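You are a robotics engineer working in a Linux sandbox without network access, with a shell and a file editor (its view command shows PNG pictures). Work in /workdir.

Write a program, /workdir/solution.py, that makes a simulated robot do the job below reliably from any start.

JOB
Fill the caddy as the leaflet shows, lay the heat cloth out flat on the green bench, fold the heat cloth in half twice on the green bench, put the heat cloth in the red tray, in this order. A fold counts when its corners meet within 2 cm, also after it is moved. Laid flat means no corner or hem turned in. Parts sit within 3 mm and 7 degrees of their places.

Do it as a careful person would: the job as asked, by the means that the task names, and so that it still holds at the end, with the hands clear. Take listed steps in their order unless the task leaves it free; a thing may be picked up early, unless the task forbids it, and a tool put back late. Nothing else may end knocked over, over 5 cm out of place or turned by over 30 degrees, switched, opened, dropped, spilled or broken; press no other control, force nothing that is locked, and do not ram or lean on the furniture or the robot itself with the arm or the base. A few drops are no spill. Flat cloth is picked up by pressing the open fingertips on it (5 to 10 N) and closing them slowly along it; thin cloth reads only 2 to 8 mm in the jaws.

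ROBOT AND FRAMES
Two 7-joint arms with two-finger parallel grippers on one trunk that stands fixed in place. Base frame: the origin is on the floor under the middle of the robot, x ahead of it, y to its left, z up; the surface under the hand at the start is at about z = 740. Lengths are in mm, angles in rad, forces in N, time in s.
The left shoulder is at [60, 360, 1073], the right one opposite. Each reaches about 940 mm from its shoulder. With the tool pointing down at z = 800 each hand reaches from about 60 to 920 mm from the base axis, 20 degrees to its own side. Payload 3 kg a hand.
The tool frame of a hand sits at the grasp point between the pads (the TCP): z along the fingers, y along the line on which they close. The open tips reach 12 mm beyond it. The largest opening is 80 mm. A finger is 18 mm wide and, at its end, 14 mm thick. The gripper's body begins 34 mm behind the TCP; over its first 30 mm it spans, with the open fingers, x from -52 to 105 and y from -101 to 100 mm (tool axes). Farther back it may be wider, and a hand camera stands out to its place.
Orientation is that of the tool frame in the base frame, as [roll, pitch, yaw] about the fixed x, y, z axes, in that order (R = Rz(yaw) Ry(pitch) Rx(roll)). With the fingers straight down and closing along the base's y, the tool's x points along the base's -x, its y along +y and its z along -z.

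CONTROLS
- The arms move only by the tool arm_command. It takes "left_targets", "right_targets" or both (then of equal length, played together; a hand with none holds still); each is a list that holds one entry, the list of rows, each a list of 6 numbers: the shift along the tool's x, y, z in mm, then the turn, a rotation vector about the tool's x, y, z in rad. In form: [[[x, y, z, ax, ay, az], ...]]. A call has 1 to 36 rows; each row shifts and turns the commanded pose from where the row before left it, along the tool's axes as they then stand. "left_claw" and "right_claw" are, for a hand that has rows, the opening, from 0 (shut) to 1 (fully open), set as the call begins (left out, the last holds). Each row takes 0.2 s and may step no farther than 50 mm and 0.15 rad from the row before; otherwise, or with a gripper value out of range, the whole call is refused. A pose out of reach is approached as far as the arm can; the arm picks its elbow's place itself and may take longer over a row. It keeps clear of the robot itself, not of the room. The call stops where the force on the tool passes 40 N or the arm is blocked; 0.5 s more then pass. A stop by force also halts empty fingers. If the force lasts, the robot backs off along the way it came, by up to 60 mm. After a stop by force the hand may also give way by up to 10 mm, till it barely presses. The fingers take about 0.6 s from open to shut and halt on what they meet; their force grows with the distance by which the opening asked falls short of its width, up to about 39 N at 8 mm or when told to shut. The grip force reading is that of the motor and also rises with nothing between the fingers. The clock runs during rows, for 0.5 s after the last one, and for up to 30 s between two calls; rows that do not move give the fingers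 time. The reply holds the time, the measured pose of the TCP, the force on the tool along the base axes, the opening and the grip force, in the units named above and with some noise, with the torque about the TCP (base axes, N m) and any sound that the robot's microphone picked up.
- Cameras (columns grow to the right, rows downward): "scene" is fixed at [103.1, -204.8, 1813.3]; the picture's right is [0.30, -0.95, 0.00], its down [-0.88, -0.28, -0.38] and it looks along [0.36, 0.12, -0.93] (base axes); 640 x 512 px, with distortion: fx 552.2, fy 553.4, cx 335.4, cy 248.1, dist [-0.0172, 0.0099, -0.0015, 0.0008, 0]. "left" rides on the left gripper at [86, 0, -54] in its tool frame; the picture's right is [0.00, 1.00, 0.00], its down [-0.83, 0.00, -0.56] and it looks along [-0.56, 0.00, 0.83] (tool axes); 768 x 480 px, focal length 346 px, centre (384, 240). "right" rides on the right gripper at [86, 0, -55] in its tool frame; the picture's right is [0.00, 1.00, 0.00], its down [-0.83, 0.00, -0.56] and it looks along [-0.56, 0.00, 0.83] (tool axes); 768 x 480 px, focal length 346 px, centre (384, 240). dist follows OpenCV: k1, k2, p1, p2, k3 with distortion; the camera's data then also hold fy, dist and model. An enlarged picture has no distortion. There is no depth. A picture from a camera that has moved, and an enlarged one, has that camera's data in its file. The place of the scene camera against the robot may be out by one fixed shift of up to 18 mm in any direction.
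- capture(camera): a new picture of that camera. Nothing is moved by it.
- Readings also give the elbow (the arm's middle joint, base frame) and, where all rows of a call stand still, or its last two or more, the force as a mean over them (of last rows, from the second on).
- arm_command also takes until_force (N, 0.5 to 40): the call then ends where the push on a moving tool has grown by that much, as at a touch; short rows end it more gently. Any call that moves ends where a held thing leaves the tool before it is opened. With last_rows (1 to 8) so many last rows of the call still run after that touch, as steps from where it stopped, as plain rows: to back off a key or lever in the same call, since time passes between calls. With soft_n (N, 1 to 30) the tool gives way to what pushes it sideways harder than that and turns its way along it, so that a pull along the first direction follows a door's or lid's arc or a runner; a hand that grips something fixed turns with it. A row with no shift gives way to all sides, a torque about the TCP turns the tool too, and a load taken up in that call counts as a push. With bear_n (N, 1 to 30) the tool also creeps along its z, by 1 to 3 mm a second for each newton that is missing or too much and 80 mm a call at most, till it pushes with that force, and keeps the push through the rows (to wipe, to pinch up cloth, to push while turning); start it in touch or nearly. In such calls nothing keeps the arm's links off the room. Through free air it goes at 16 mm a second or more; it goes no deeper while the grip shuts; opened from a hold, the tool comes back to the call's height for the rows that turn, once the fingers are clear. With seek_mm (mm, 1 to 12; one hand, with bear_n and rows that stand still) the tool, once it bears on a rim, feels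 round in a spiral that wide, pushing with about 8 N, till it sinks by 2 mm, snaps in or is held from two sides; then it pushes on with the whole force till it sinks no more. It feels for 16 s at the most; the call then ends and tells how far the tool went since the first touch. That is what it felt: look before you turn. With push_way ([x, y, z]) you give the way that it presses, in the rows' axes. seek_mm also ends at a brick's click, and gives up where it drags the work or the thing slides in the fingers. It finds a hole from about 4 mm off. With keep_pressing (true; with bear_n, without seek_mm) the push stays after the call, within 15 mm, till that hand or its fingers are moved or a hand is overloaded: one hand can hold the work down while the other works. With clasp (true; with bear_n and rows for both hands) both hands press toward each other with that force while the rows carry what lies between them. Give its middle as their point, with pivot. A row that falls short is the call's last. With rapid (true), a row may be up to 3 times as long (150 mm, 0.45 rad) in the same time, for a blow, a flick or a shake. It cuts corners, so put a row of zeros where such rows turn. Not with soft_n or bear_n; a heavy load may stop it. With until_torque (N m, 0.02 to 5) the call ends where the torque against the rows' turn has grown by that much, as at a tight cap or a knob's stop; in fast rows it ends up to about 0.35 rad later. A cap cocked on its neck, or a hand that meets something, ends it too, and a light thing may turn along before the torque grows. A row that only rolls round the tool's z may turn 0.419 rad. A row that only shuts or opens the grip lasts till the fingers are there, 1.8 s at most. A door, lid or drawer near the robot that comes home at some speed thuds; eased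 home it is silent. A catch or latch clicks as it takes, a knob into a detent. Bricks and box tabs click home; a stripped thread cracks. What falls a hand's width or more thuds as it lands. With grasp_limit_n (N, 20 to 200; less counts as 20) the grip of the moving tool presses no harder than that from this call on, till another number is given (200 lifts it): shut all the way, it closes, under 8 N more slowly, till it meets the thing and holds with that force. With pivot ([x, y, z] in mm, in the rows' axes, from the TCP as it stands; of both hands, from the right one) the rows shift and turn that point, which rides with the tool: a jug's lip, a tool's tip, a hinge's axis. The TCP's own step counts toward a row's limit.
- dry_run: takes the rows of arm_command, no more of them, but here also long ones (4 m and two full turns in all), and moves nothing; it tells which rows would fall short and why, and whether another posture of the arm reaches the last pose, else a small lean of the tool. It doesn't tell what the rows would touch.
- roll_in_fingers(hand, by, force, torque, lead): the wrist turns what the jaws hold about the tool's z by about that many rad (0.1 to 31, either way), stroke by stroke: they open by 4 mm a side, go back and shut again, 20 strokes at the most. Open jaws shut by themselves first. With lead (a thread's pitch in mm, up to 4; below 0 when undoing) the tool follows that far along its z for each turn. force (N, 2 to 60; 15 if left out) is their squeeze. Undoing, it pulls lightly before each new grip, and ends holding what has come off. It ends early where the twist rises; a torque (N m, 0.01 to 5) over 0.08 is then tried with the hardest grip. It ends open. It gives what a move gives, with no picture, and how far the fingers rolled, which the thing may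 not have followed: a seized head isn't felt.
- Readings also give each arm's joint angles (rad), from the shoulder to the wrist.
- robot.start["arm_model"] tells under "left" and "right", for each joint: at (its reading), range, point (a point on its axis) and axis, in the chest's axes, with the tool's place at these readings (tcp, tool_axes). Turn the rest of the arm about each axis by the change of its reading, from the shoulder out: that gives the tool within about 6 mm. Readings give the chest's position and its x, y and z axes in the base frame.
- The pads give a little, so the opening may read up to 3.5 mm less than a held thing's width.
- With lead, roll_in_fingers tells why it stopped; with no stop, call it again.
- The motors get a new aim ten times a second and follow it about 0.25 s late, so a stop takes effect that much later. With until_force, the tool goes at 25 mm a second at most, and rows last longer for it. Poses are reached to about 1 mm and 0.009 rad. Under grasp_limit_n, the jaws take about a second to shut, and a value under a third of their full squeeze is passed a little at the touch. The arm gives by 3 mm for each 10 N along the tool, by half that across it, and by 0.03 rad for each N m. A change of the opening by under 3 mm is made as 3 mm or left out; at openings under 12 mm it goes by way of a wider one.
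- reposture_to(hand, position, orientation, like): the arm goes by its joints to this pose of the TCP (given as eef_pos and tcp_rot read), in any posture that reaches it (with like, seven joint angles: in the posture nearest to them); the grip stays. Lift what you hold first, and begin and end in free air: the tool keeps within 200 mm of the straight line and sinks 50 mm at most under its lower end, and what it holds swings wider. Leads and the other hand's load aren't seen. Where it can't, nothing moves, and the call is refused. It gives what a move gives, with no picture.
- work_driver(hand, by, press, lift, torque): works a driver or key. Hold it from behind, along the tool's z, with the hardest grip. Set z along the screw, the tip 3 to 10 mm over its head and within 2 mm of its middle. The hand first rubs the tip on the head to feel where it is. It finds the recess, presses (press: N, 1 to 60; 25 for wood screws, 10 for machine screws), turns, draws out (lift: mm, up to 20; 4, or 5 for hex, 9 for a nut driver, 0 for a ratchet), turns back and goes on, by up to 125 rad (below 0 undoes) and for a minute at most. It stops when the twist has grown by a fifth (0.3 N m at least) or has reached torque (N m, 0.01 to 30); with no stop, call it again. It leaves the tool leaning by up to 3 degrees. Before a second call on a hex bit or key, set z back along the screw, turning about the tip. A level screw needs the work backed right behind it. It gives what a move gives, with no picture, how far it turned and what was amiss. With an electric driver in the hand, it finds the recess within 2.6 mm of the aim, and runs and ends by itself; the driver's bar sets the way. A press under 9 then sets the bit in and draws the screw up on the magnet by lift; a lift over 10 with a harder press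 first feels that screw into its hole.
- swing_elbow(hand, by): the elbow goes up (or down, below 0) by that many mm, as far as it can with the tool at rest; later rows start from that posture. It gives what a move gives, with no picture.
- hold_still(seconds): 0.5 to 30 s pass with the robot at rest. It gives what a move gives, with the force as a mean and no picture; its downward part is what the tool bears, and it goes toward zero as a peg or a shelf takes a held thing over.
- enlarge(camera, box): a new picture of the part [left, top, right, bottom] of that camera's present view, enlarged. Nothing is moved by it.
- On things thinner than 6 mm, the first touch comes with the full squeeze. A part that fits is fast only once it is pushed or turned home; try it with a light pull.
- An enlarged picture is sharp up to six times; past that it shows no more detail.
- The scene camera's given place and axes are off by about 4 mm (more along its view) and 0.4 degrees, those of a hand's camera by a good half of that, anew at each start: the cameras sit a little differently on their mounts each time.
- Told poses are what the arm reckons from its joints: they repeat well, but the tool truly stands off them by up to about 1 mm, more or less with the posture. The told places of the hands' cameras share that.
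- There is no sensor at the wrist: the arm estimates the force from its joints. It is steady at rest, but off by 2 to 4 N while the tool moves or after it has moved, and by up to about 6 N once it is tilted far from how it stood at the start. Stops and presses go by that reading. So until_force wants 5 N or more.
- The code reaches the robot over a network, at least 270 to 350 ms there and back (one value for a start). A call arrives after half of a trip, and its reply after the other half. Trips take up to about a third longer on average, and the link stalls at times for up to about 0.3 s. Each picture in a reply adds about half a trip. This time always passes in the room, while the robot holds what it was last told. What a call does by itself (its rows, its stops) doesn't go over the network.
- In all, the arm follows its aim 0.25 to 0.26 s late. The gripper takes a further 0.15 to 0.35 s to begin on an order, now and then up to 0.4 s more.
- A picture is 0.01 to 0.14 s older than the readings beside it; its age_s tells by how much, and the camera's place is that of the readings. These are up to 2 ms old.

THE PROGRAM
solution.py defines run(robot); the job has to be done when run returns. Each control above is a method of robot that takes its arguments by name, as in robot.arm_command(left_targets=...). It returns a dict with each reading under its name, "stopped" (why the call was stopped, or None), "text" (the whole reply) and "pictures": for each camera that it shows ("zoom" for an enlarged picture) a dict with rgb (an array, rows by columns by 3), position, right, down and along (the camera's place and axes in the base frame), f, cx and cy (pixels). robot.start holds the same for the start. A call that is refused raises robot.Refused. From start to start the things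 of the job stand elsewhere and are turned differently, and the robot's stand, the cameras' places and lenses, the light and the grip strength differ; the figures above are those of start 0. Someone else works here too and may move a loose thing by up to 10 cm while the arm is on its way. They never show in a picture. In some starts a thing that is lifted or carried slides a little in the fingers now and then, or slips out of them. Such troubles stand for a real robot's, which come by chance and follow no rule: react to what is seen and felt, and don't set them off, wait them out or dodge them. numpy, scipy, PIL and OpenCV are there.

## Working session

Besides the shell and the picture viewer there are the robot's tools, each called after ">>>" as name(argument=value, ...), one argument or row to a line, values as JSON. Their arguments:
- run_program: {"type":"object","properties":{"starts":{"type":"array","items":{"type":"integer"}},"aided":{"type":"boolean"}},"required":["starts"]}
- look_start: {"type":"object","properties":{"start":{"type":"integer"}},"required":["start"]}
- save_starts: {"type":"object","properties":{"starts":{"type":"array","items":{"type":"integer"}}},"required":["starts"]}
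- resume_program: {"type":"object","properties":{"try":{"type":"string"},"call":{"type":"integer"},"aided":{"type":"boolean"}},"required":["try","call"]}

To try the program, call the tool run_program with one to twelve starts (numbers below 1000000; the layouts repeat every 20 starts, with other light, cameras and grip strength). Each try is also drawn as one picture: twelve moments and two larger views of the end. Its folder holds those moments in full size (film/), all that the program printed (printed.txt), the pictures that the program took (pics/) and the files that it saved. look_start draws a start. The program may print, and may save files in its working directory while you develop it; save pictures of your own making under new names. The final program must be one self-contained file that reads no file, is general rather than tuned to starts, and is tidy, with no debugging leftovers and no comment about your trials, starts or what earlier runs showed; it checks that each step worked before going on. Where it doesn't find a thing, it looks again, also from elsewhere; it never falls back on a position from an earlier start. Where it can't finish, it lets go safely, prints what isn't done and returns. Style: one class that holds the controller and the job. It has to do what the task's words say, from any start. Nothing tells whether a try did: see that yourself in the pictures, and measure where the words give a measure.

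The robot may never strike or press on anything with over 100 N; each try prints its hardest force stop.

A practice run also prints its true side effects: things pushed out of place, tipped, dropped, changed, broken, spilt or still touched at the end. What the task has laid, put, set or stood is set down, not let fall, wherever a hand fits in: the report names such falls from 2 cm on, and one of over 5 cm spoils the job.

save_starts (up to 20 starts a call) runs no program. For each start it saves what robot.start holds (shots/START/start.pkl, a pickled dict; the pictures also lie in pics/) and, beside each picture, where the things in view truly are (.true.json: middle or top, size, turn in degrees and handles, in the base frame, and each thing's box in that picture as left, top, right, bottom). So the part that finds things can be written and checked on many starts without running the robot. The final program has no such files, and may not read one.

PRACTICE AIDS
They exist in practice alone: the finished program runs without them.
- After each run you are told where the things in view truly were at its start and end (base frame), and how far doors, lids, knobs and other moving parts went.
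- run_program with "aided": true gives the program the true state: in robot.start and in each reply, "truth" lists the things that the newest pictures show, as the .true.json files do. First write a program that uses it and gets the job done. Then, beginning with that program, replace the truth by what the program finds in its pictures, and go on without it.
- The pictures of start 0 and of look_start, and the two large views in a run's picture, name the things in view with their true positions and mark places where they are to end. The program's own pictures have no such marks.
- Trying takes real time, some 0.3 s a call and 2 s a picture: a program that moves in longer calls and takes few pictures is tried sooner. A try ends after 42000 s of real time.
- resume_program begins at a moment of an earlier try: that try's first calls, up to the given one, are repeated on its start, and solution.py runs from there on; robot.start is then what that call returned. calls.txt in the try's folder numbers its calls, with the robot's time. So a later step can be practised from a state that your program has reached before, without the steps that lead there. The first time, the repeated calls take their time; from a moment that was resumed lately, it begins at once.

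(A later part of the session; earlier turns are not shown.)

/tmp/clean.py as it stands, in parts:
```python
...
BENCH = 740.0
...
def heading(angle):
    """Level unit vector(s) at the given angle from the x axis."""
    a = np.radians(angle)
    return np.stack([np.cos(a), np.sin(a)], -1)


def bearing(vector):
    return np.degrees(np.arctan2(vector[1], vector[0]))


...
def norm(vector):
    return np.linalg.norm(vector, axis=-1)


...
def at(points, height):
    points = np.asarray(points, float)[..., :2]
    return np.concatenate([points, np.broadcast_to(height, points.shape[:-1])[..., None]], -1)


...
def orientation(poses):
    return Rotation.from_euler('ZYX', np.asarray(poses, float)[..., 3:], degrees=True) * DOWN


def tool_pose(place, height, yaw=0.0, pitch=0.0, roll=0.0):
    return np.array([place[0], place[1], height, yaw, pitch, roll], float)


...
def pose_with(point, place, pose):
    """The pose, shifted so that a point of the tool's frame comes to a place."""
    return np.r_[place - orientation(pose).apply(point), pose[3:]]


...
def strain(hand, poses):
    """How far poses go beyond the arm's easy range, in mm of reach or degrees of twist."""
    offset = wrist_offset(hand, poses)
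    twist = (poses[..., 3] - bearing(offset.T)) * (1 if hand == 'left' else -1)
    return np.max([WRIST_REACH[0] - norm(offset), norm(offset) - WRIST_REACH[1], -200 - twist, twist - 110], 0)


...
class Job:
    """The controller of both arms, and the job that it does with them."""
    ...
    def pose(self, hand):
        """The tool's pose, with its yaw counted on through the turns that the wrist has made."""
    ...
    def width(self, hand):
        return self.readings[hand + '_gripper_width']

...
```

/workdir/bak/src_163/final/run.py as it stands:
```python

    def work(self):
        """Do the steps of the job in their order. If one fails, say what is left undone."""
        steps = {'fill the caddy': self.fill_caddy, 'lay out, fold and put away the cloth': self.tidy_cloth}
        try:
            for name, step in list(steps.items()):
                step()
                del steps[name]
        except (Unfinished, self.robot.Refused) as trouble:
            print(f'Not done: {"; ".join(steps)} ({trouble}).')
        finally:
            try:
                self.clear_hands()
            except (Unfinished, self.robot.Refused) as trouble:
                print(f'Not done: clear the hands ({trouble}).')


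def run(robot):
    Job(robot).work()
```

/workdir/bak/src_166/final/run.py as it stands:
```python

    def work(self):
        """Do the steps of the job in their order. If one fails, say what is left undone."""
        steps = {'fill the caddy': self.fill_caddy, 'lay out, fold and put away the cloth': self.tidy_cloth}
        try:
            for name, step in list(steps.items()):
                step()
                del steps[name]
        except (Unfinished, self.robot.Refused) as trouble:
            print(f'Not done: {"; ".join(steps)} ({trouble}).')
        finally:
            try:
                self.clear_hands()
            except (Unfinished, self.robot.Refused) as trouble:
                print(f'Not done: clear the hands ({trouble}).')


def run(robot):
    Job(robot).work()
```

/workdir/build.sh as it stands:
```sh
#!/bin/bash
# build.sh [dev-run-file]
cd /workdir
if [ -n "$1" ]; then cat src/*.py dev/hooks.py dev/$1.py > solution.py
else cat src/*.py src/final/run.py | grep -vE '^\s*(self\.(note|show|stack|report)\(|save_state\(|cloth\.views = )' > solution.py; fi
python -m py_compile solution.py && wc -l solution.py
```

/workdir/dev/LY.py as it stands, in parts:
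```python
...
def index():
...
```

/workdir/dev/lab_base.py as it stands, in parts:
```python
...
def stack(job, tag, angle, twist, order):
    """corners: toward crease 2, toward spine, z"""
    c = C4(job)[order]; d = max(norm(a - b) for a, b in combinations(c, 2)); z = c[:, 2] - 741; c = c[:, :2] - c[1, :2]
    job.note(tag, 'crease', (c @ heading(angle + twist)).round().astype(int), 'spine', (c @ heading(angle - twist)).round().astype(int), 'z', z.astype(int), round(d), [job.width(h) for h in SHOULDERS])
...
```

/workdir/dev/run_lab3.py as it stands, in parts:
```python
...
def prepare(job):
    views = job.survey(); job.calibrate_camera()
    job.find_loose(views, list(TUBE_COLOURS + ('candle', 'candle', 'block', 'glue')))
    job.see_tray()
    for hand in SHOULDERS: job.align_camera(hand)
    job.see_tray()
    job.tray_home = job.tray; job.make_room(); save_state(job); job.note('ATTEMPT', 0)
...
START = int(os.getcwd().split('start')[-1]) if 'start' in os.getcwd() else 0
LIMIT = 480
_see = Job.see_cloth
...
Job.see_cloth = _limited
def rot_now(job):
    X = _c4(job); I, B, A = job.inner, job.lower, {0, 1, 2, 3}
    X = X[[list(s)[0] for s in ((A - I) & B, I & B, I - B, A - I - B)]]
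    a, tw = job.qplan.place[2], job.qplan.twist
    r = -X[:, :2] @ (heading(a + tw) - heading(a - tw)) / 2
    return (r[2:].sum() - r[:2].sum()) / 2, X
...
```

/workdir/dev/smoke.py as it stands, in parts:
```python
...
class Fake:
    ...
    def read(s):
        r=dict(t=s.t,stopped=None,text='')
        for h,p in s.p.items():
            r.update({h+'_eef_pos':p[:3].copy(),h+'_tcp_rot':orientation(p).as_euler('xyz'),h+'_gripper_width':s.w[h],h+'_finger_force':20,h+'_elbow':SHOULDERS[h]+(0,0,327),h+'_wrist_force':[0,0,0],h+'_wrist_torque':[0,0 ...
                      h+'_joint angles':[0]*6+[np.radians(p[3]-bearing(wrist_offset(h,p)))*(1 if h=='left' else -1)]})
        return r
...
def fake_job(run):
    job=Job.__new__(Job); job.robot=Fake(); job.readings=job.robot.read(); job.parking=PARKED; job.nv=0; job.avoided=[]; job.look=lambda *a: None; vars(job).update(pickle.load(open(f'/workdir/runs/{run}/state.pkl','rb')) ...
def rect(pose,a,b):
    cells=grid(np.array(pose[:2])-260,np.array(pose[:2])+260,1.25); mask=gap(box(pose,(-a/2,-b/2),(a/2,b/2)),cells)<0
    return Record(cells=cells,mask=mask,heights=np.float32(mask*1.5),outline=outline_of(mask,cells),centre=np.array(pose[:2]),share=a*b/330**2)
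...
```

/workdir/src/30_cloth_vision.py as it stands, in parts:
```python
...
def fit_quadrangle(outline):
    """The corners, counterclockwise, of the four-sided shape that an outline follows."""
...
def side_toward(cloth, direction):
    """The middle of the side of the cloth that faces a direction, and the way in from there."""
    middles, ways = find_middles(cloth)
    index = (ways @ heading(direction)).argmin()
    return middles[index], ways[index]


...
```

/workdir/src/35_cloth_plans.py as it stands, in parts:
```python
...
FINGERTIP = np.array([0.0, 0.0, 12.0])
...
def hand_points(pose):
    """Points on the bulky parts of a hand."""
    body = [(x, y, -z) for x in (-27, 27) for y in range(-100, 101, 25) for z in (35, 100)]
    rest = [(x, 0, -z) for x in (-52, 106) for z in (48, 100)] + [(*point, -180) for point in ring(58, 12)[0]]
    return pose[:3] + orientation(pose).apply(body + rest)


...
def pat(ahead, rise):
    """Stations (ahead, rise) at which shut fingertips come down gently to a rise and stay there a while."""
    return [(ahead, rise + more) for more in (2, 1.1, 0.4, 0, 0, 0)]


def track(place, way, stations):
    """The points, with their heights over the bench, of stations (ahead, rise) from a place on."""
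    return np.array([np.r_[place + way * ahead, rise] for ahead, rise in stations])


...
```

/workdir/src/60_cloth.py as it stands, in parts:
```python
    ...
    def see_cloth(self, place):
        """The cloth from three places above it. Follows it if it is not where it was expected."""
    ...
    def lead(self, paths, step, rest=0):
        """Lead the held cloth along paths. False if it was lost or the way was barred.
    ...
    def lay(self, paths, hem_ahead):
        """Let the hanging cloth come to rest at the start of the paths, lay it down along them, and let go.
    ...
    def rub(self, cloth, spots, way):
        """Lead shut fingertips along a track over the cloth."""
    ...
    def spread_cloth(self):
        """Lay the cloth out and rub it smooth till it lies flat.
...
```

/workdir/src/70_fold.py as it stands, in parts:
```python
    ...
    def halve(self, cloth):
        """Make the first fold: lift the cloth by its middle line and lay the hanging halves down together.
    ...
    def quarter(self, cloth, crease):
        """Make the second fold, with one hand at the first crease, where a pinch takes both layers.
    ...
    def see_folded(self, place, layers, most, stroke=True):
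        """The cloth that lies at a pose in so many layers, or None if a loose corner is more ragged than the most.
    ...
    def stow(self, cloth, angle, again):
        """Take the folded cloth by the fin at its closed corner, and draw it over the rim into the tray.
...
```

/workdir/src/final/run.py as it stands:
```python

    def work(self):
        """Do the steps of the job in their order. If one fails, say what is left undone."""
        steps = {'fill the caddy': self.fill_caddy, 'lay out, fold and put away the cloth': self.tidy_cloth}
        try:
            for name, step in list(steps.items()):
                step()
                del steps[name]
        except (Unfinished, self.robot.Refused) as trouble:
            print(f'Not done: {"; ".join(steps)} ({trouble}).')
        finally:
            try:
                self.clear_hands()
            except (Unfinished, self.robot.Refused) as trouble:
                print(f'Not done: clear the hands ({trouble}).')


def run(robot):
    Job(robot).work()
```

```bash
cd /workdir && python - <<'E'
s=open('dev/run_lab3.py').read()
s=s[:s.index('def rot_now')].replace('LIMIT = 480','LIMIT = 430')+'''
DELTA = -35 if (START // 20 + START % 20) % 2 else 35
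def lean_pose(station, twist, lean, delta):
    *place, rise, direction, tilt = station
    angles = Rotation.from_euler('YZY', (tilt, -2 * twist + delta * tilt / 80, lean - 45), degrees=True).as_euler('ZYX', degrees=True)
    return pose_with(FINGERTIP, at(place, BENCH + rise), tool_pose(place, 0, *angles + (direction, 0, 0)))
_drawing = drawing
def drawing(track, twist, lean):
    way = _drawing(track, twist, lean); way.stations = track; way.lean = lean
    way.lay = np.array([lean_pose(s, twist, lean, DELTA) for s in track]); return way
def hang(self, tag):
    X = _c4(self); I, B, A = self.inner, self.lower, {0, 1, 2, 3}
    if X is None:
        self.robot.capture(camera='right'); X = [np.array(t['own_corners']) for t in self.robot.last_truth if 'own_corners' in t][0]
    order = [list(s)[0] for s in ((A - I) & B, I & B, I - B, A - I - B)]
    p = self.pose('right'); X = X[order] - p[:3] - orientation(p).apply(FINGERTIP); side = X[:, :2] @ heading(180)
    self.note('hang', tag, X[:, 1].round().astype(int), side.round().astype(int), (X[:, 2] + 215).round().astype(int), self.width('right'), 'R', round((side[:2].sum() - side[2:].sum()) / 2.83, 1))
_legs = Job.lead_in_legs
def legs_(self, paths, legs):
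    if len(legs) != 5: return _legs(self, paths, legs)
    P = paths['right']; n = legs[2][0]; q = self.qplan; S = q.stations
    def go(a, b, step, rest): return self.lead({'right': P[a:b]}, step, rest)
    def to(*poses): return self.lead({'right': np.array(poses)}, 12, 3)
    if not (go(0, 2, 16, 0) and go(2, 3, 25, 6)): return False
    hang(self, 'top')
    to(lean_pose(S[0] + (0, 0, 0, 0, 24), q.twist, q.lean, 0)); hang(self, 't24')
    to(P[2]); hang(self, 't0')
    for d in (DELTA, -DELTA):
        mid = lean_pose(S[0] + (0, 0, 0, 0, 40), q.twist, q.lean, d)
        to(mid, lean_pose(S[1], q.twist, q.lean, d)); hang(self, f't80 {d}')
        to(mid, P[2]); hang(self, 'back')
    for l in (-20, 20):
        to(lean_pose(S[0], q.twist, q.lean + l, 0)); hang(self, f'lean {l}')
    to(P[2]); hang(self, 'back')
    if not go(3, 3 + n, 12, 2): return False
    hang(self, f'low {DELTA}')
    return go(3 + n, 15 + n, 15, 0) and go(15 + n, 20 + n, 4, 3)
Job.lead_in_legs = legs_
def body(job):
    prepare(job)
    cloth = job.spread_cloth(); job.grace = 500
    place = job.halve(cloth)
    if place is None: return
    cloth = job.see_folded(place, 2, 26, stroke=False)
    place = cloth and job.quarter(cloth, place[2])
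    if place is None or job.readings['t'] > 560: return
    cloth = job.see_cloth(place[:2]); job.report(cloth, 165, place[2])
    corners, twist = fit_quadrangle(cloth.outline), 45; angle = place[2]
    corner, outward = corners[(corners @ heading(angle)).argmax()], -side_toward(cloth, angle + twist)[1]
    foot = corner - heading(bearing(outward) - 2 * twist) * 19 - outward * 14
    job.rub(cloth, track(foot, outward, [(-10, 20), (-4, 8)] + pat(2, 4)), outward)
    for k in range(2):
        new = job.stow(cloth, place[2], True); job.qplan.place = new; job.stack('stowed')
        if norm((new - place)[:2]) > 90 or job.readings['t'] > 620: break
        cloth = job.see_cloth(place[:2])
'''
open('dev/run_lab4.py','w').write(s)
E
cat > /tmp/t1.py <<'E'
import os; os.environ['B']='run_lab4'
__name__='x'
exec(open('/workdir/dev/smoke.py').read())
for run in ('167_start503','167_start510','167_start493','167_start495'):
  for DELTA in (-35,0,35):
    job=fake_job(run); job.loose=[]; job.truth=lambda: None
    c=rect(job.square,330,330); job.released=[]; job.bias=45
    _c4=lambda j: np.array([(0,0,0),(100,0,0),(100,100,0),(0,100,0.)]); job.mark=lambda n,d,p=None: setattr(job,'qplan',p); job.inner={0,1}; job.lower={1,2}
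    h=job.halve(c); t=job.readings['t']; place=job.quarter(rect(h,165,330),h[2]); q=job.qplan
    print(run,DELTA,place.round(),q.lean,job.readings['t']-t, strain('right',q.lay[:9]).round(), q.lay[2].round(), [round(hand_points(p)[:,2].max()) for p in q.lay[1:8]],[round(hand_points(p)[:,2].min()) for p in q.lay[4:9]])
print(os.popen('grep -E "hang" /tmp/smoke/log.txt | tail -3').read())
E
time python /tmp/t1.py; ./build.sh run_lab4
```

```text
2669 solution.py
167_start503 -35 [ 552. -134.  200.] 22 76.8 [-117. -126. -131. -118. -127. -125. -124. -123. -124.] [ 753. -612.  979.   21.  -36.  -94.] [1089, 1074, 1012, 1007, 989, 964, 956] [802, 779, 762, 761, 770]
167_start503 0 [ 552. -134.  200.] 22 76.6 [-117. -128. -138. -138. -138. -131. -126. -128. -124.] [ 752. -612.  982.   23.   -4.  -81.] [1113, 1098, 1036, 1023, 999, 967, 958] [810, 784, 764, 762, 770]
167_start503 35 [ 552. -134.  200.] 22 77.2 [-117. -139. -138. -134. -129. -124. -121. -126. -124.] [ 753. -613.  985.   32.   27.  -65.] [1130, 1115, 1053, 1042, 1007, 970, 959] [827, 794, 768, 764, 770]
167_start510 -35 [ 555. -189.  200.] 22 75.80000000000001 [-122. -131. -121. -108. -113. -112. -109. -112. -110.] [ 756. -667.  979.   21.  -36.  -94.] [1089, 1074, 1012, 1007, 989, 964, 956] [802, 779, 762, 761, 770]
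167_start510 0 [ 555. -189.  200.] 22 75.6 [-122. -134. -141. -132. -122. -112. -106. -110. -110.] [ 755. -667.  982.   23.   -4.  -81.] [1113, 1098, 1036, 1023, 999, 967, 958] [810, 784, 764, 762, 770]
167_start510 35 [ 555. -189.  200.] 22 76.20000000000002 [-122. -139. -127. -123. -111. -104. -101. -107. -110.] [ 756. -668.  985.   32.   27.  -65.] [1130, 1115, 1053, 1042, 1007, 970, 959] [827, 794, 768, 764, 770]
167_start493 -35 [ 555. -239.  200.] 22 75.8 [-114. -130. -111.  -98.  -98.  -96.  -91.  -96.  -92.] [ 756. -717.  979.   21.  -36.  -94.] [1089, 1074, 1012, 1007, 989, 964, 956] [802, 779, 762, 761, 770]
167_start493 0 [ 555. -239.  200.] 22 75.6 [-114. -138. -130. -121. -106.  -94.  -88.  -93.  -92.] [ 755. -717.  982.   23.   -4.  -81.] [1113, 1098, 1036, 1023, 999, 967, 958] [810, 784, 764, 762, 770]
167_start493 35 [ 555. -239.  200.] 22 76.2 [-114. -135. -115. -111.  -94.  -85.  -82.  -88.  -92.] [ 756. -718.  985.   32.   27.  -65.] [1130, 1115, 1053, 1042, 1007, 970, 959] [827, 794, 768, 764, 770]
167_start495 -35 [ 555. -139.  200.] 22 76.8 [-117. -127. -127. -114. -123. -125. -123. -123. -124.] [ 756. -617.  979.   21.  -36.  -94.] [1089, 1074, 1012, 1007, 989, 964, 956] [802, 779, 762, 761, 770]
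167_start495 0 [ 555. -139.  200.] 22 76.6 [-117. -129. -139. -139. -134. -127. -121. -124. -124.] [ 755. -617.  982.   23.   -4.  -81.] [1113, 1098, 1036, 1023, 999, 967, 958] [810, 784, 764, 762, 770]
167_start495 35 [ 555. -139.  200.] 22 77.2 [-117. -138. -134. -131. -125. -120. -117. -121. -124.] [ 756. -618.  985.   32.   27.  -65.] [1130, 1115, 1053, 1042, 1007, 970, 959] [827, 794, 768, 764, 770]
[97] hang lean 20 [540 440 440 540] [660 660 760 760] [-790 -790 -790 -790] 4.8 R -70.7
[98] hang back [540 440 440 540] [660 660 760 760] [-790 -790 -790 -790] 4.8 R -70.7
[108] hang low 35 [715 615 615 715] [660 660 760 760] [-560 -560 -560 -560] 4.8 R -70.7

2669 solution.py
real	0m9.384s
user	0m9.439s
sys	0m0.121s
```

>>> run_program(
  starts=[523,543,563,530,550,570,513,533,553,515,535,555],
  aided=true,
)

```text
start 523: the program ran to its end; ended at 657 s after 279 calls; force stops 0; side effects: none; picture: runs/168_start523/film.png
truly, at the start (base frame, mm): wooden caddy middle [455.0, 296.0, 757.0], turned -107.0 degrees; green stringer tube middle [437.0, 440.0, 797.0], turned -109.0 degrees; red stringer tube middle [579.0, 364.0, 797.0], turned -104.0 degrees; blue stringer tube middle [564.0, 216.0, 797.0], turned -107.0 degrees; black stringer tube middle [669.0, 171.0, 797.0], turned -62.0 degrees; short candle middle [345.0, 414.0, 779.0], turned -54.0 degrees; short candle middle [426.0, 501.0, 779.0], turned -60.0 degrees; candle block middle [261.0, 315.0, 765.0], turned -32.0 degrees; glue bottle middle [310.0, 159.0, 784.0], turned 168.0 degrees; heat cloth middle [496.0, 13.0, 762.0], its own corners [[455.0, 98.0, 749.0], [431.0, -33.0, 743.0], [518.0, -133.0, 741.0], [519.0, 81.0, 741.0]], 29% lying open; green bench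 top [570.0, 43.0, 740.0], turned 90.0 degrees; kit tray top [440.0, -335.0, 744.0], turned -90.0 degrees; leaflet middle [713.0, 423.0, 873.0], turned -91.0 degrees; red tray middle [440.0, -335.0, 755.0], turned -90.0 degrees
truly, at the end (base frame, mm): wooden caddy middle [455.0, 296.0, 757.0], turned -107.0 degrees; green stringer tube middle [437.0, 440.0, 797.0], turned -109.0 degrees; red stringer tube middle [579.0, 364.0, 797.0], turned -104.0 degrees; blue stringer tube middle [564.0, 216.0, 797.0], turned -107.0 degrees; black stringer tube middle [669.0, 171.0, 797.0], turned -62.0 degrees; short candle middle [345.0, 414.0, 779.0], turned -54.0 degrees; short candle middle [426.0, 501.0, 779.0], turned -60.0 degrees; candle block middle [261.0, 315.0, 765.0], turned -32.0 degrees; glue bottle middle [310.0, 159.0, 784.0], turned 168.0 degrees; heat cloth middle [441.0, -381.0, 750.0], its own corners [[534.0, -316.0, 752.0], [514.0, -295.0, 755.0], [510.0, -293.0, 747.0], [530.0, -315.0, 750.0]], 26% lying open; green bench top [570.0, 43.0, 740.0], turned 90.0 degrees; kit tray top [440.0, -369.0, 744.0], turned -90.0 degrees; red tray middle [440.0, -369.0, 755.0], turned -90.0 degrees; leaflet middle [713.0, 423.0, 873.0], turned -91.0 degrees

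start 543: the program ran to its end; ended at 481 s after 197 calls; force stops 0; side effects: kit tray was pushed out of place; picture: runs/168_start543/film.png
truly, at the start (base frame, mm): wooden caddy middle [455.0, 296.0, 757.0], turned -107.0 degrees; green stringer tube middle [437.0, 440.0, 797.0], turned -109.0 degrees; red stringer tube middle [579.0, 364.0, 797.0], turned -104.0 degrees; blue stringer tube middle [564.0, 216.0, 797.0], turned -107.0 degrees; black stringer tube middle [669.0, 171.0, 797.0], turned -62.0 degrees; short candle middle [345.0, 414.0, 779.0], turned -54.0 degrees; short candle middle [427.0, 501.0, 779.0], turned -60.0 degrees; candle block middle [261.0, 315.0, 765.0], turned -32.0 degrees; glue bottle middle [310.0, 158.0, 784.0], turned 168.0 degrees; heat cloth middle [496.0, 13.0, 762.0], its own corners [[455.0, 98.0, 749.0], [431.0, -33.0, 743.0], [518.0, -133.0, 741.0], [519.0, 81.0, 741.0]], 29% lying open; green bench top [570.0, 43.0, 740.0], turned 90.0 degrees; kit tray top [440.0, -335.0, 744.0], turned -90.0 degrees; leaflet middle [714.0, 423.0, 873.0], turned -91.0 degrees; red tray middle [440.0, -335.0, 755.0], turned -90.0 degrees
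truly, at the end (base frame, mm): wooden caddy middle [455.0, 296.0, 757.0], turned -107.0 degrees; green stringer tube middle [437.0, 440.0, 797.0], turned -109.0 degrees; red stringer tube middle [579.0, 364.0, 797.0], turned -104.0 degrees; blue stringer tube middle [564.0, 216.0, 797.0], turned -107.0 degrees; black stringer tube middle [669.0, 171.0, 797.0], turned -62.0 degrees; short candle middle [345.0, 414.0, 779.0], turned -54.0 degrees; short candle middle [427.0, 501.0, 779.0], turned -60.0 degrees; candle block middle [261.0, 315.0, 765.0], turned -32.0 degrees; glue bottle middle [310.0, 158.0, 784.0], turned 168.0 degrees; heat cloth middle [525.0, -97.0, 741.0], its own corners [[361.0, 71.0, 741.0], [355.0, -252.0, 741.0], [690.0, -268.0, 747.0], [677.0, 48.0, 741.0]], 98% lying open; green bench top [570.0, 43.0, 740.0], turned 90.0 degrees; kit tray top [440.0, -423.0, 744.0], turned -90.0 degrees; red tray middle [440.0, -423.0, 755.0], turned -90.0 degrees; leaflet middle [714.0, 423.0, 873.0], turned -91.0 degrees

start 563: the program ran to its end; ended at 492 s after 200 calls; force stops 0; side effects: kit tray was pushed out of place; picture: runs/168_start563/film.png
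truly, at the start (base frame, mm): wooden caddy middle [455.0, 296.0, 757.0], turned -107.0 degrees; green stringer tube middle [437.0, 440.0, 797.0], turned -109.0 degrees; red stringer tube middle [579.0, 364.0, 797.0], turned -104.0 degrees; blue stringer tube middle [564.0, 216.0, 797.0], turned -107.0 degrees; black stringer tube middle [669.0, 171.0, 797.0], turned -62.0 degrees; short candle middle [345.0, 414.0, 779.0], turned -54.0 degrees; short candle middle [426.0, 501.0, 779.0], turned -60.0 degrees; candle block middle [261.0, 315.0, 765.0], turned -32.0 degrees; glue bottle middle [310.0, 159.0, 784.0], turned 168.0 degrees; heat cloth middle [496.0, 13.0, 762.0], its own corners [[455.0, 98.0, 749.0], [431.0, -33.0, 743.0], [518.0, -133.0, 741.0], [519.0, 81.0, 741.0]], 29% lying open; green bench top [570.0, 43.0, 740.0], turned 90.0 degrees; kit tray top [440.0, -335.0, 744.0], turned -90.0 degrees; leaflet middle [713.0, 423.0, 873.0], turned -91.0 degrees; red tray middle [440.0, -335.0, 755.0], turned -90.0 degrees
truly, at the end (base frame, mm): wooden caddy middle [455.0, 296.0, 757.0], turned -107.0 degrees; green stringer tube middle [437.0, 440.0, 797.0], turned -109.0 degrees; red stringer tube middle [579.0, 364.0, 797.0], turned -104.0 degrees; blue stringer tube middle [564.0, 216.0, 797.0], turned -107.0 degrees; black stringer tube middle [669.0, 171.0, 797.0], turned -62.0 degrees; short candle middle [345.0, 414.0, 779.0], turned -54.0 degrees; candle block middle [261.0, 315.0, 765.0], turned -32.0 degrees; glue bottle middle [310.0, 159.0, 784.0], turned 168.0 degrees; heat cloth middle [490.0, -116.0, 748.0], its own corners [[380.0, 78.0, 741.0], [424.0, -165.0, 789.0], [544.0, -302.0, 743.0], [680.0, -25.0, 741.0]], 68% lying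 open; green bench top [570.0, 43.0, 740.0], turned 90.0 degrees; kit tray top [440.0, -418.0, 744.0], turned -90.0 degrees; red tray middle [440.0, -418.0, 755.0], turned -90.0 degrees

start 530: the program ran to its end; ended at 648 s after 275 calls; force stops 1, the hardest at 46 N; side effects: kit tray was pushed out of place; picture: runs/168_start530/film.png
truly, at the start (base frame, mm): wooden caddy middle [469.0, 394.0, 757.0], turned 88.0 degrees; green stringer tube middle [564.0, 405.0, 797.0], turned -91.0 degrees; red stringer tube middle [566.0, 348.0, 797.0], turned -87.0 degrees; blue stringer tube middle [515.0, 185.0, 797.0], turned -56.0 degrees; black stringer tube middle [507.0, 238.0, 797.0], turned -64.0 degrees; short candle middle [290.0, 386.0, 779.0], turned -112.0 degrees; short candle middle [366.0, 433.0, 779.0], turned -116.0 degrees; candle block middle [412.0, 204.0, 765.0], turned -146.0 degrees; glue bottle middle [269.0, 276.0, 784.0], turned 101.0 degrees; heat cloth middle [508.0, -64.0, 759.0], its own corners [[496.0, -2.0, 741.0], [446.0, -122.0, 747.0], [509.0, -206.0, 741.0], [565.0, 8.0, 741.0]], 30% lying open; green bench top [570.0, -7.0, 740.0], turned 90.0 degrees; leaflet middle [708.0, 362.0, 873.0], turned -87.0 degrees; red tray middle [440.0, -385.0, 755.0], turned -90.0 degrees
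truly, at the end (base frame, mm): wooden caddy middle [469.0, 394.0, 757.0], turned 88.0 degrees; green stringer tube middle [564.0, 405.0, 797.0], turned -91.0 degrees; red stringer tube middle [566.0, 348.0, 797.0], turned -87.0 degrees; blue stringer tube middle [515.0, 185.0, 797.0], turned -56.0 degrees; black stringer tube middle [507.0, 238.0, 797.0], turned -64.0 degrees; short candle middle [290.0, 386.0, 779.0], turned -112.0 degrees; short candle middle [366.0, 433.0, 779.0], turned -116.0 degrees; candle block middle [412.0, 204.0, 765.0], turned -146.0 degrees; glue bottle middle [269.0, 276.0, 784.0], turned 101.0 degrees; green bench top [570.0, -7.0, 740.0], turned 90.0 degrees; kit tray top [441.0, -476.0, 744.0], turned -90.0 degrees; red tray middle [441.0, -476.0, 755.0], turned -90.0 degrees

start 550: the program ran to its end; ended at 72 s after 31 calls; force stops 0; side effects: kit leaflet is still touched; picture: runs/168_start550/film.png
truly, at the start (base frame, mm): wooden caddy middle [469.0, 394.0, 757.0], turned 88.0 degrees; green stringer tube middle [564.0, 405.0, 797.0], turned -91.0 degrees; red stringer tube middle [566.0, 348.0, 797.0], turned -87.0 degrees; blue stringer tube middle [515.0, 185.0, 797.0], turned -56.0 degrees; black stringer tube middle [507.0, 238.0, 797.0], turned -64.0 degrees; short candle middle [290.0, 386.0, 779.0], turned -112.0 degrees; short candle middle [366.0, 433.0, 779.0], turned -116.0 degrees; candle block middle [412.0, 204.0, 765.0], turned -146.0 degrees; glue bottle middle [269.0, 276.0, 784.0], turned 101.0 degrees; heat cloth middle [508.0, -64.0, 759.0], its own corners [[496.0, -2.0, 741.0], [446.0, -122.0, 747.0], [509.0, -206.0, 741.0], [565.0, 8.0, 741.0]], 30% lying open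; green bench top [570.0, -7.0, 740.0], turned 90.0 degrees; kit tray top [440.0, -385.0, 744.0], turned -90.0 degrees; leaflet middle [708.0, 362.0, 873.0], turned -87.0 degrees; red tray middle [440.0, -385.0, 755.0], turned -90.0 degrees
truly, at the end (base frame, mm): wooden caddy middle [469.0, 394.0, 757.0], turned 88.0 degrees; green stringer tube middle [564.0, 405.0, 797.0], turned -91.0 degrees; red stringer tube middle [566.0, 348.0, 797.0], turned -87.0 degrees; blue stringer tube middle [515.0, 185.0, 797.0], turned -56.0 degrees; black stringer tube middle [507.0, 238.0, 797.0], turned -64.0 degrees; short candle middle [290.0, 386.0, 779.0], turned -112.0 degrees; short candle middle [366.0, 433.0, 779.0], turned -116.0 degrees; candle block middle [412.0, 204.0, 765.0], turned -146.0 degrees; glue bottle middle [269.0, 276.0, 784.0], turned 101.0 degrees; heat cloth middle [508.0, -64.0, 759.0], its own corners [[496.0, -2.0, 741.0], [446.0, -122.0, 747.0], [509.0, -206.0, 741.0], [565.0, 8.0, 741.0]], 30% lying open; green bench top [570.0, -7.0, 740.0], turned 90.0 degrees; kit tray top [440.0, -385.0, 744.0], turned -90.0 degrees; leaflet middle [707.0, 362.0, 873.0], turned -88.0 degrees; red tray middle [440.0, -385.0, 755.0], turned -90.0 degrees

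start 570: the program ran to its end; ended at 622 s after 248 calls; force stops 0; side effects: kit tray was pushed out of place; picture: runs/168_start570/film.png
truly, at the start (base frame, mm): wooden caddy middle [469.0, 394.0, 757.0], turned 88.0 degrees; green stringer tube middle [564.0, 405.0, 797.0], turned -91.0 degrees; red stringer tube middle [566.0, 348.0, 797.0], turned -87.0 degrees; blue stringer tube middle [515.0, 185.0, 797.0], turned -56.0 degrees; black stringer tube middle [507.0, 238.0, 797.0], turned -64.0 degrees; short candle middle [290.0, 386.0, 779.0], turned -112.0 degrees; short candle middle [366.0, 433.0, 779.0], turned -116.0 degrees; candle block middle [412.0, 204.0, 765.0], turned -146.0 degrees; glue bottle middle [269.0, 276.0, 784.0], turned 101.0 degrees; heat cloth middle [508.0, -64.0, 759.0], its own corners [[496.0, -2.0, 741.0], [446.0, -122.0, 747.0], [509.0, -206.0, 741.0], [565.0, 8.0, 741.0]], 30% lying open; green bench top [570.0, -7.0, 740.0], turned 90.0 degrees; kit tray top [440.0, -385.0, 744.0], turned -90.0 degrees; leaflet middle [708.0, 362.0, 873.0], turned -87.0 degrees; red tray middle [440.0, -385.0, 755.0], turned -90.0 degrees
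truly, at the end (base frame, mm): wooden caddy middle [469.0, 394.0, 757.0], turned 88.0 degrees; green stringer tube middle [564.0, 405.0, 797.0], turned -91.0 degrees; red stringer tube middle [566.0, 348.0, 797.0], turned -87.0 degrees; blue stringer tube middle [515.0, 185.0, 797.0], turned -56.0 degrees; black stringer tube middle [507.0, 238.0, 797.0], turned -64.0 degrees; short candle middle [290.0, 386.0, 779.0], turned -112.0 degrees; short candle middle [366.0, 433.0, 779.0], turned -116.0 degrees; candle block middle [412.0, 204.0, 765.0], turned -146.0 degrees; glue bottle middle [269.0, 276.0, 784.0], turned 101.0 degrees; heat cloth middle [552.0, -172.0, 743.0], its own corners [[650.0, -115.0, 742.0], [651.0, -121.0, 741.0], [651.0, -126.0, 760.0], [633.0, -122.0, 744.0]], 26% lying open; green bench top [570.0, -7.0, 740.0], turned 90.0 degrees; kit tray top [440.0, -473.0, 744.0], turned -90.0 degrees; red tray middle [440.0, -473.0, 755.0], turned -90.0 degrees; leaflet middle [708.0, 362.0, 873.0], turned -87.0 degrees

start 513: the program ran to its end; ended at 616 s after 267 calls; force stops 2, the hardest at 51 N; side effects: none; picture: runs/168_start513/film.png
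truly, at the start (base frame, mm): wooden caddy middle [434.0, 157.0, 757.0], turned -64.0 degrees; green stringer tube middle [513.0, 323.0, 797.0], turned -61.0 degrees; red stringer tube middle [577.0, 330.0, 797.0], turned -77.0 degrees; blue stringer tube middle [555.0, 254.0, 797.0], turned -76.0 degrees; black stringer tube middle [595.0, 169.0, 797.0], turned -117.0 degrees; short candle middle [292.0, 378.0, 779.0], turned -63.0 degrees; short candle middle [433.0, 374.0, 779.0], turned -110.0 degrees; candle block middle [311.0, 76.0, 765.0], turned -175.0 degrees; glue bottle middle [300.0, 159.0, 784.0], turned -57.0 degrees; heat cloth middle [472.0, -73.0, 758.0], its own corners [[408.0, 42.0, 742.0], [391.0, -91.0, 744.0], [483.0, -220.0, 741.0], [561.0, 18.0, 741.0]], 36% lying open; green bench top [570.0, -57.0, 740.0], turned 90.0 degrees; kit tray top [440.0, -435.0, 744.0], turned -90.0 degrees; leaflet middle [757.0, 215.0, 873.0], turned -94.0 degrees; red tray middle [440.0, -435.0, 755.0], turned -90.0 degrees
truly, at the end (base frame, mm): wooden caddy middle [434.0, 157.0, 757.0], turned -64.0 degrees; green stringer tube middle [513.0, 323.0, 797.0], turned -61.0 degrees; red stringer tube middle [577.0, 330.0, 797.0], turned -77.0 degrees; blue stringer tube middle [555.0, 254.0, 797.0], turned -76.0 degrees; black stringer tube middle [595.0, 169.0, 797.0], turned -117.0 degrees; short candle middle [292.0, 378.0, 779.0], turned -63.0 degrees; short candle middle [433.0, 374.0, 779.0], turned -110.0 degrees; candle block middle [311.0, 76.0, 765.0], turned -175.0 degrees; glue bottle middle [300.0, 159.0, 784.0], turned -57.0 degrees; heat cloth middle [553.0, -210.0, 745.0], its own corners [[644.0, -140.0, 743.0], [648.0, -155.0,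 741.0], [650.0, -163.0, 744.0], [645.0, -145.0, 751.0]], 27% lying open; green bench top [570.0, -57.0, 740.0], turned 90.0 degrees; kit tray top [440.0, -449.0, 744.0], turned -88.0 degrees; red tray middle [440.0, -449.0, 755.0], turned -88.0 degrees

start 533: the program ran to its end; ended at 623 s after 262 calls; force stops 0; side effects: none; picture: runs/168_start533/film.png
truly, at the start (base frame, mm): wooden caddy middle [434.0, 157.0, 757.0], turned -64.0 degrees; green stringer tube middle [513.0, 323.0, 797.0], turned -61.0 degrees; red stringer tube middle [577.0, 330.0, 797.0], turned -77.0 degrees; blue stringer tube middle [555.0, 254.0, 797.0], turned -76.0 degrees; black stringer tube middle [595.0, 169.0, 797.0], turned -117.0 degrees; short candle middle [292.0, 378.0, 779.0], turned -63.0 degrees; short candle middle [433.0, 374.0, 779.0], turned -110.0 degrees; candle block middle [311.0, 76.0, 765.0], turned -175.0 degrees; glue bottle middle [300.0, 159.0, 784.0], turned -57.0 degrees; heat cloth middle [472.0, -73.0, 758.0], its own corners [[408.0, 42.0, 742.0], [391.0, -91.0, 744.0], [483.0, -220.0, 741.0], [561.0, 18.0, 741.0]], 36% lying open; green bench top [570.0, -57.0, 740.0], turned 90.0 degrees; leaflet middle [757.0, 215.0, 873.0], turned -94.0 degrees; red tray middle [440.0, -435.0, 755.0], turned -90.0 degrees
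truly, at the end (base frame, mm): wooden caddy middle [434.0, 157.0, 757.0], turned -64.0 degrees; green stringer tube middle [513.0, 323.0, 797.0], turned -61.0 degrees; red stringer tube middle [577.0, 330.0, 797.0], turned -77.0 degrees; blue stringer tube middle [555.0, 254.0, 797.0], turned -76.0 degrees; black stringer tube middle [595.0, 169.0, 797.0], turned -117.0 degrees; short candle middle [292.0, 378.0, 779.0], turned -63.0 degrees; short candle middle [433.0, 374.0, 779.0], turned -110.0 degrees; candle block middle [311.0, 76.0, 765.0], turned -175.0 degrees; glue bottle middle [300.0, 159.0, 784.0], turned -57.0 degrees; heat cloth middle [551.0, -232.0, 743.0], its own corners [[654.0, -193.0, 746.0], [648.0, -178.0, 746.0], [647.0, -174.0, 743.0], [654.0, -188.0, 742.0]], 27% lying open; green bench top [570.0, -57.0, 740.0], turned 90.0 degrees; kit tray top [440.0, -449.0, 744.0], turned -90.0 degrees; red tray middle [440.0, -449.0, 755.0], turned -90.0 degrees; leaflet middle [757.0, 215.0, 873.0], turned -94.0 degrees

start 553: the program ran to its end; ended at 442 s after 188 calls; force stops 0; side effects: kit tray was pushed out of place; picture: runs/168_start553/film.png
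truly, at the start (base frame, mm): wooden caddy middle [434.0, 157.0, 757.0], turned -64.0 degrees; green stringer tube middle [513.0, 323.0, 797.0], turned -61.0 degrees; red stringer tube middle [577.0, 330.0, 797.0], turned -77.0 degrees; blue stringer tube middle [555.0, 254.0, 797.0], turned -76.0 degrees; black stringer tube middle [595.0, 169.0, 797.0], turned -117.0 degrees; short candle middle [292.0, 378.0, 779.0], turned -63.0 degrees; short candle middle [433.0, 374.0, 779.0], turned -110.0 degrees; candle block middle [311.0, 76.0, 765.0], turned -175.0 degrees; glue bottle middle [300.0, 159.0, 784.0], turned -57.0 degrees; heat cloth middle [472.0, -73.0, 758.0], its own corners [[408.0, 42.0, 742.0], [391.0, -91.0, 744.0], [483.0, -220.0, 741.0], [561.0, 18.0, 741.0]], 36% lying open; green bench top [570.0, -57.0, 740.0], turned 90.0 degrees; kit tray top [440.0, -435.0, 744.0], turned -90.0 degrees; leaflet middle [757.0, 215.0, 873.0], turned -94.0 degrees; red tray middle [440.0, -435.0, 755.0], turned -90.0 degrees
truly, at the end (base frame, mm): wooden caddy middle [434.0, 157.0, 757.0], turned -64.0 degrees; green stringer tube middle [513.0, 323.0, 797.0], turned -61.0 degrees; red stringer tube middle [577.0, 330.0, 797.0], turned -77.0 degrees; blue stringer tube middle [555.0, 254.0, 797.0], turned -76.0 degrees; black stringer tube middle [595.0, 169.0, 797.0], turned -117.0 degrees; short candle middle [292.0, 378.0, 779.0], turned -63.0 degrees; short candle middle [433.0, 374.0, 779.0], turned -110.0 degrees; candle block middle [311.0, 76.0, 765.0], turned -175.0 degrees; glue bottle middle [300.0, 159.0, 784.0], turned -57.0 degrees; heat cloth middle [424.0, -169.0, 742.0], its own corners [[494.0, -342.0, 741.0], [491.0, -334.0,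 743.0], [504.0, -5.0, 745.0], [507.0, -6.0, 743.0]], 50% lying open; green bench top [570.0, -57.0, 740.0], turned 90.0 degrees; kit tray top [441.0, -520.0, 744.0], turned -90.0 degrees; red tray middle [441.0, -520.0, 755.0], turned -90.0 degrees; leaflet middle [757.0, 215.0, 873.0], turned -94.0 degrees

start 515: the program ran to its end; ended at 597 s after 254 calls; force stops 0; side effects: kit tray was pushed out of place; picture: runs/168_start515/film.png
truly, at the start (base frame, mm): wooden caddy middle [396.0, 235.0, 757.0], turned -165.0 degrees; green stringer tube middle [642.0, 458.0, 797.0], turned -66.0 degrees; red stringer tube middle [553.0, 395.0, 797.0], turned -90.0 degrees; blue stringer tube middle [550.0, 313.0, 797.0], turned -81.0 degrees; black stringer tube middle [554.0, 253.0, 797.0], turned -112.0 degrees; short candle middle [328.0, 518.0, 779.0], turned -118.0 degrees; short candle middle [266.0, 372.0, 779.0], turned -93.0 degrees; candle block middle [416.0, 361.0, 765.0], turned -73.0 degrees; glue bottle middle [415.0, 455.0, 784.0], turned -114.0 degrees; heat cloth middle [448.0, 10.0, 760.0], its own corners [[416.0, 89.0, 767.0], [362.0, -9.0, 745.0], [439.0, -131.0, 741.0], [575.0, 85.0, 741.0]], 34% lying open; green bench top [570.0, 43.0, 740.0], turned 90.0 degrees; kit tray top [440.0, -335.0, 744.0], turned -90.0 degrees; leaflet middle [773.0, 340.0, 873.0], turned -91.0 degrees; red tray middle [440.0, -335.0, 755.0], turned -90.0 degrees
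truly, at the end (base frame, mm): wooden caddy middle [396.0, 235.0, 757.0], turned -165.0 degrees; green stringer tube middle [642.0, 458.0, 797.0], turned -66.0 degrees; red stringer tube middle [553.0, 395.0, 797.0], turned -90.0 degrees; blue stringer tube middle [550.0, 313.0, 797.0], turned -81.0 degrees; black stringer tube middle [554.0, 253.0, 797.0], turned -112.0 degrees; short candle middle [328.0, 518.0, 779.0], turned -118.0 degrees; short candle middle [266.0, 372.0, 779.0], turned -93.0 degrees; candle block middle [416.0, 361.0, 765.0], turned -73.0 degrees; glue bottle middle [415.0, 455.0, 784.0], turned -114.0 degrees; heat cloth middle [554.0, -121.0, 746.0], its own corners [[658.0, -80.0, 742.0], [642.0, -56.0, 747.0], [639.0, -49.0, 742.0], [655.0, -72.0, 741.0]], 27% lying open; green bench top [570.0, 43.0, 740.0], turned 90.0 degrees; kit tray top [440.0, -424.0, 744.0], turned -90.0 degrees; red tray middle [440.0, -424.0, 755.0], turned -90.0 degrees; leaflet middle [773.0, 340.0, 873.0], turned -91.0 degrees

start 535: the program ran to its end; ended at 535 s after 227 calls; force stops 0; side effects: heat cloth on the floor; kit tray was pushed out of place; picture: runs/168_start535/film.png
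truly, at the start (base frame, mm): wooden caddy middle [396.0, 235.0, 757.0], turned -165.0 degrees; green stringer tube middle [642.0, 458.0, 797.0], turned -66.0 degrees; red stringer tube middle [553.0, 395.0, 797.0], turned -90.0 degrees; blue stringer tube middle [550.0, 313.0, 797.0], turned -81.0 degrees; black stringer tube middle [554.0, 253.0, 797.0], turned -112.0 degrees; short candle middle [328.0, 518.0, 779.0], turned -118.0 degrees; short candle middle [266.0, 372.0, 779.0], turned -93.0 degrees; candle block middle [416.0, 361.0, 765.0], turned -73.0 degrees; glue bottle middle [415.0, 455.0, 784.0], turned -114.0 degrees; heat cloth middle [448.0, 10.0, 760.0], its own corners [[416.0, 89.0, 767.0], [362.0, -9.0, 745.0], [439.0, -131.0, 741.0], [575.0, 85.0, 741.0]], 34% lying open; green bench top [570.0, 43.0, 740.0], turned 90.0 degrees; kit tray top [440.0, -335.0, 744.0], turned -90.0 degrees; leaflet middle [773.0, 340.0, 873.0], turned -91.0 degrees; red tray middle [440.0, -335.0, 755.0], turned -90.0 degrees
truly, at the end (base frame, mm): wooden caddy middle [396.0, 235.0, 757.0], turned -165.0 degrees; green stringer tube middle [642.0, 458.0, 797.0], turned -66.0 degrees; red stringer tube middle [553.0, 395.0, 797.0], turned -90.0 degrees; blue stringer tube middle [550.0, 313.0, 797.0], turned -81.0 degrees; black stringer tube middle [554.0, 253.0, 797.0], turned -112.0 degrees; short candle middle [328.0, 518.0, 779.0], turned -118.0 degrees; short candle middle [266.0, 372.0, 779.0], turned -93.0 degrees; candle block middle [416.0, 361.0, 765.0], turned -73.0 degrees; glue bottle middle [415.0, 455.0, 784.0], turned -114.0 degrees; green bench top [570.0, 43.0, 740.0], turned 90.0 degrees; kit tray top [441.0, -424.0, 744.0], turned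 -90.0 degrees; red tray middle [441.0, -424.0, 755.0], turned -90.0 degrees

start 555: the program ran to its end; ended at 674 s after 285 calls; force stops 1, the hardest at 45 N; side effects: kit tray was pushed out of place; picture: runs/168_start555/film.png
truly, at the start (base frame, mm): wooden caddy middle [396.0, 235.0, 757.0], turned -165.0 degrees; green stringer tube middle [642.0, 458.0, 797.0], turned -66.0 degrees; red stringer tube middle [553.0, 395.0, 797.0], turned -90.0 degrees; blue stringer tube middle [550.0, 313.0, 797.0], turned -81.0 degrees; black stringer tube middle [554.0, 252.0, 797.0], turned -112.0 degrees; short candle middle [328.0, 518.0, 779.0], turned -118.0 degrees; short candle middle [266.0, 372.0, 779.0], turned -93.0 degrees; candle block middle [417.0, 360.0, 765.0], turned -73.0 degrees; glue bottle middle [415.0, 455.0, 784.0], turned -114.0 degrees; heat cloth middle [448.0, 10.0, 760.0], its own corners [[416.0, 89.0, 767.0], [362.0, -9.0, 745.0], [439.0, -132.0, 741.0], [575.0, 84.0, 741.0]], 34% lying open; green bench top [570.0, 43.0, 740.0], turned 90.0 degrees; kit tray top [440.0, -335.0, 744.0], turned -90.0 degrees; leaflet middle [773.0, 340.0, 873.0], turned -91.0 degrees
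truly, at the end (base frame, mm): wooden caddy middle [396.0, 235.0, 757.0], turned -165.0 degrees; green stringer tube middle [642.0, 458.0, 797.0], turned -66.0 degrees; red stringer tube middle [553.0, 395.0, 797.0], turned -90.0 degrees; blue stringer tube middle [550.0, 313.0, 797.0], turned -81.0 degrees; black stringer tube middle [554.0, 252.0, 797.0], turned -112.0 degrees; short candle middle [328.0, 518.0, 779.0], turned -118.0 degrees; short candle middle [266.0, 372.0, 779.0], turned -93.0 degrees; candle block middle [417.0, 360.0, 765.0], turned -73.0 degrees; glue bottle middle [415.0, 455.0, 784.0], turned -114.0 degrees; heat cloth middle [445.0, -374.0, 748.0], its own corners [[354.0, -442.0, 745.0], [389.0, -472.0, 751.0], [395.0, -472.0, 749.0], [373.0, -438.0, 746.0]], 29% lying open; green bench top [570.0, 43.0, 740.0], turned 90.0 degrees; kit tray top [441.0, -388.0, 744.0], turned -90.0 degrees; red tray middle [441.0, -388.0, 755.0], turned -90.0 degrees; leaflet middle [773.0, 340.0, 873.0], turned -91.0 degrees
```

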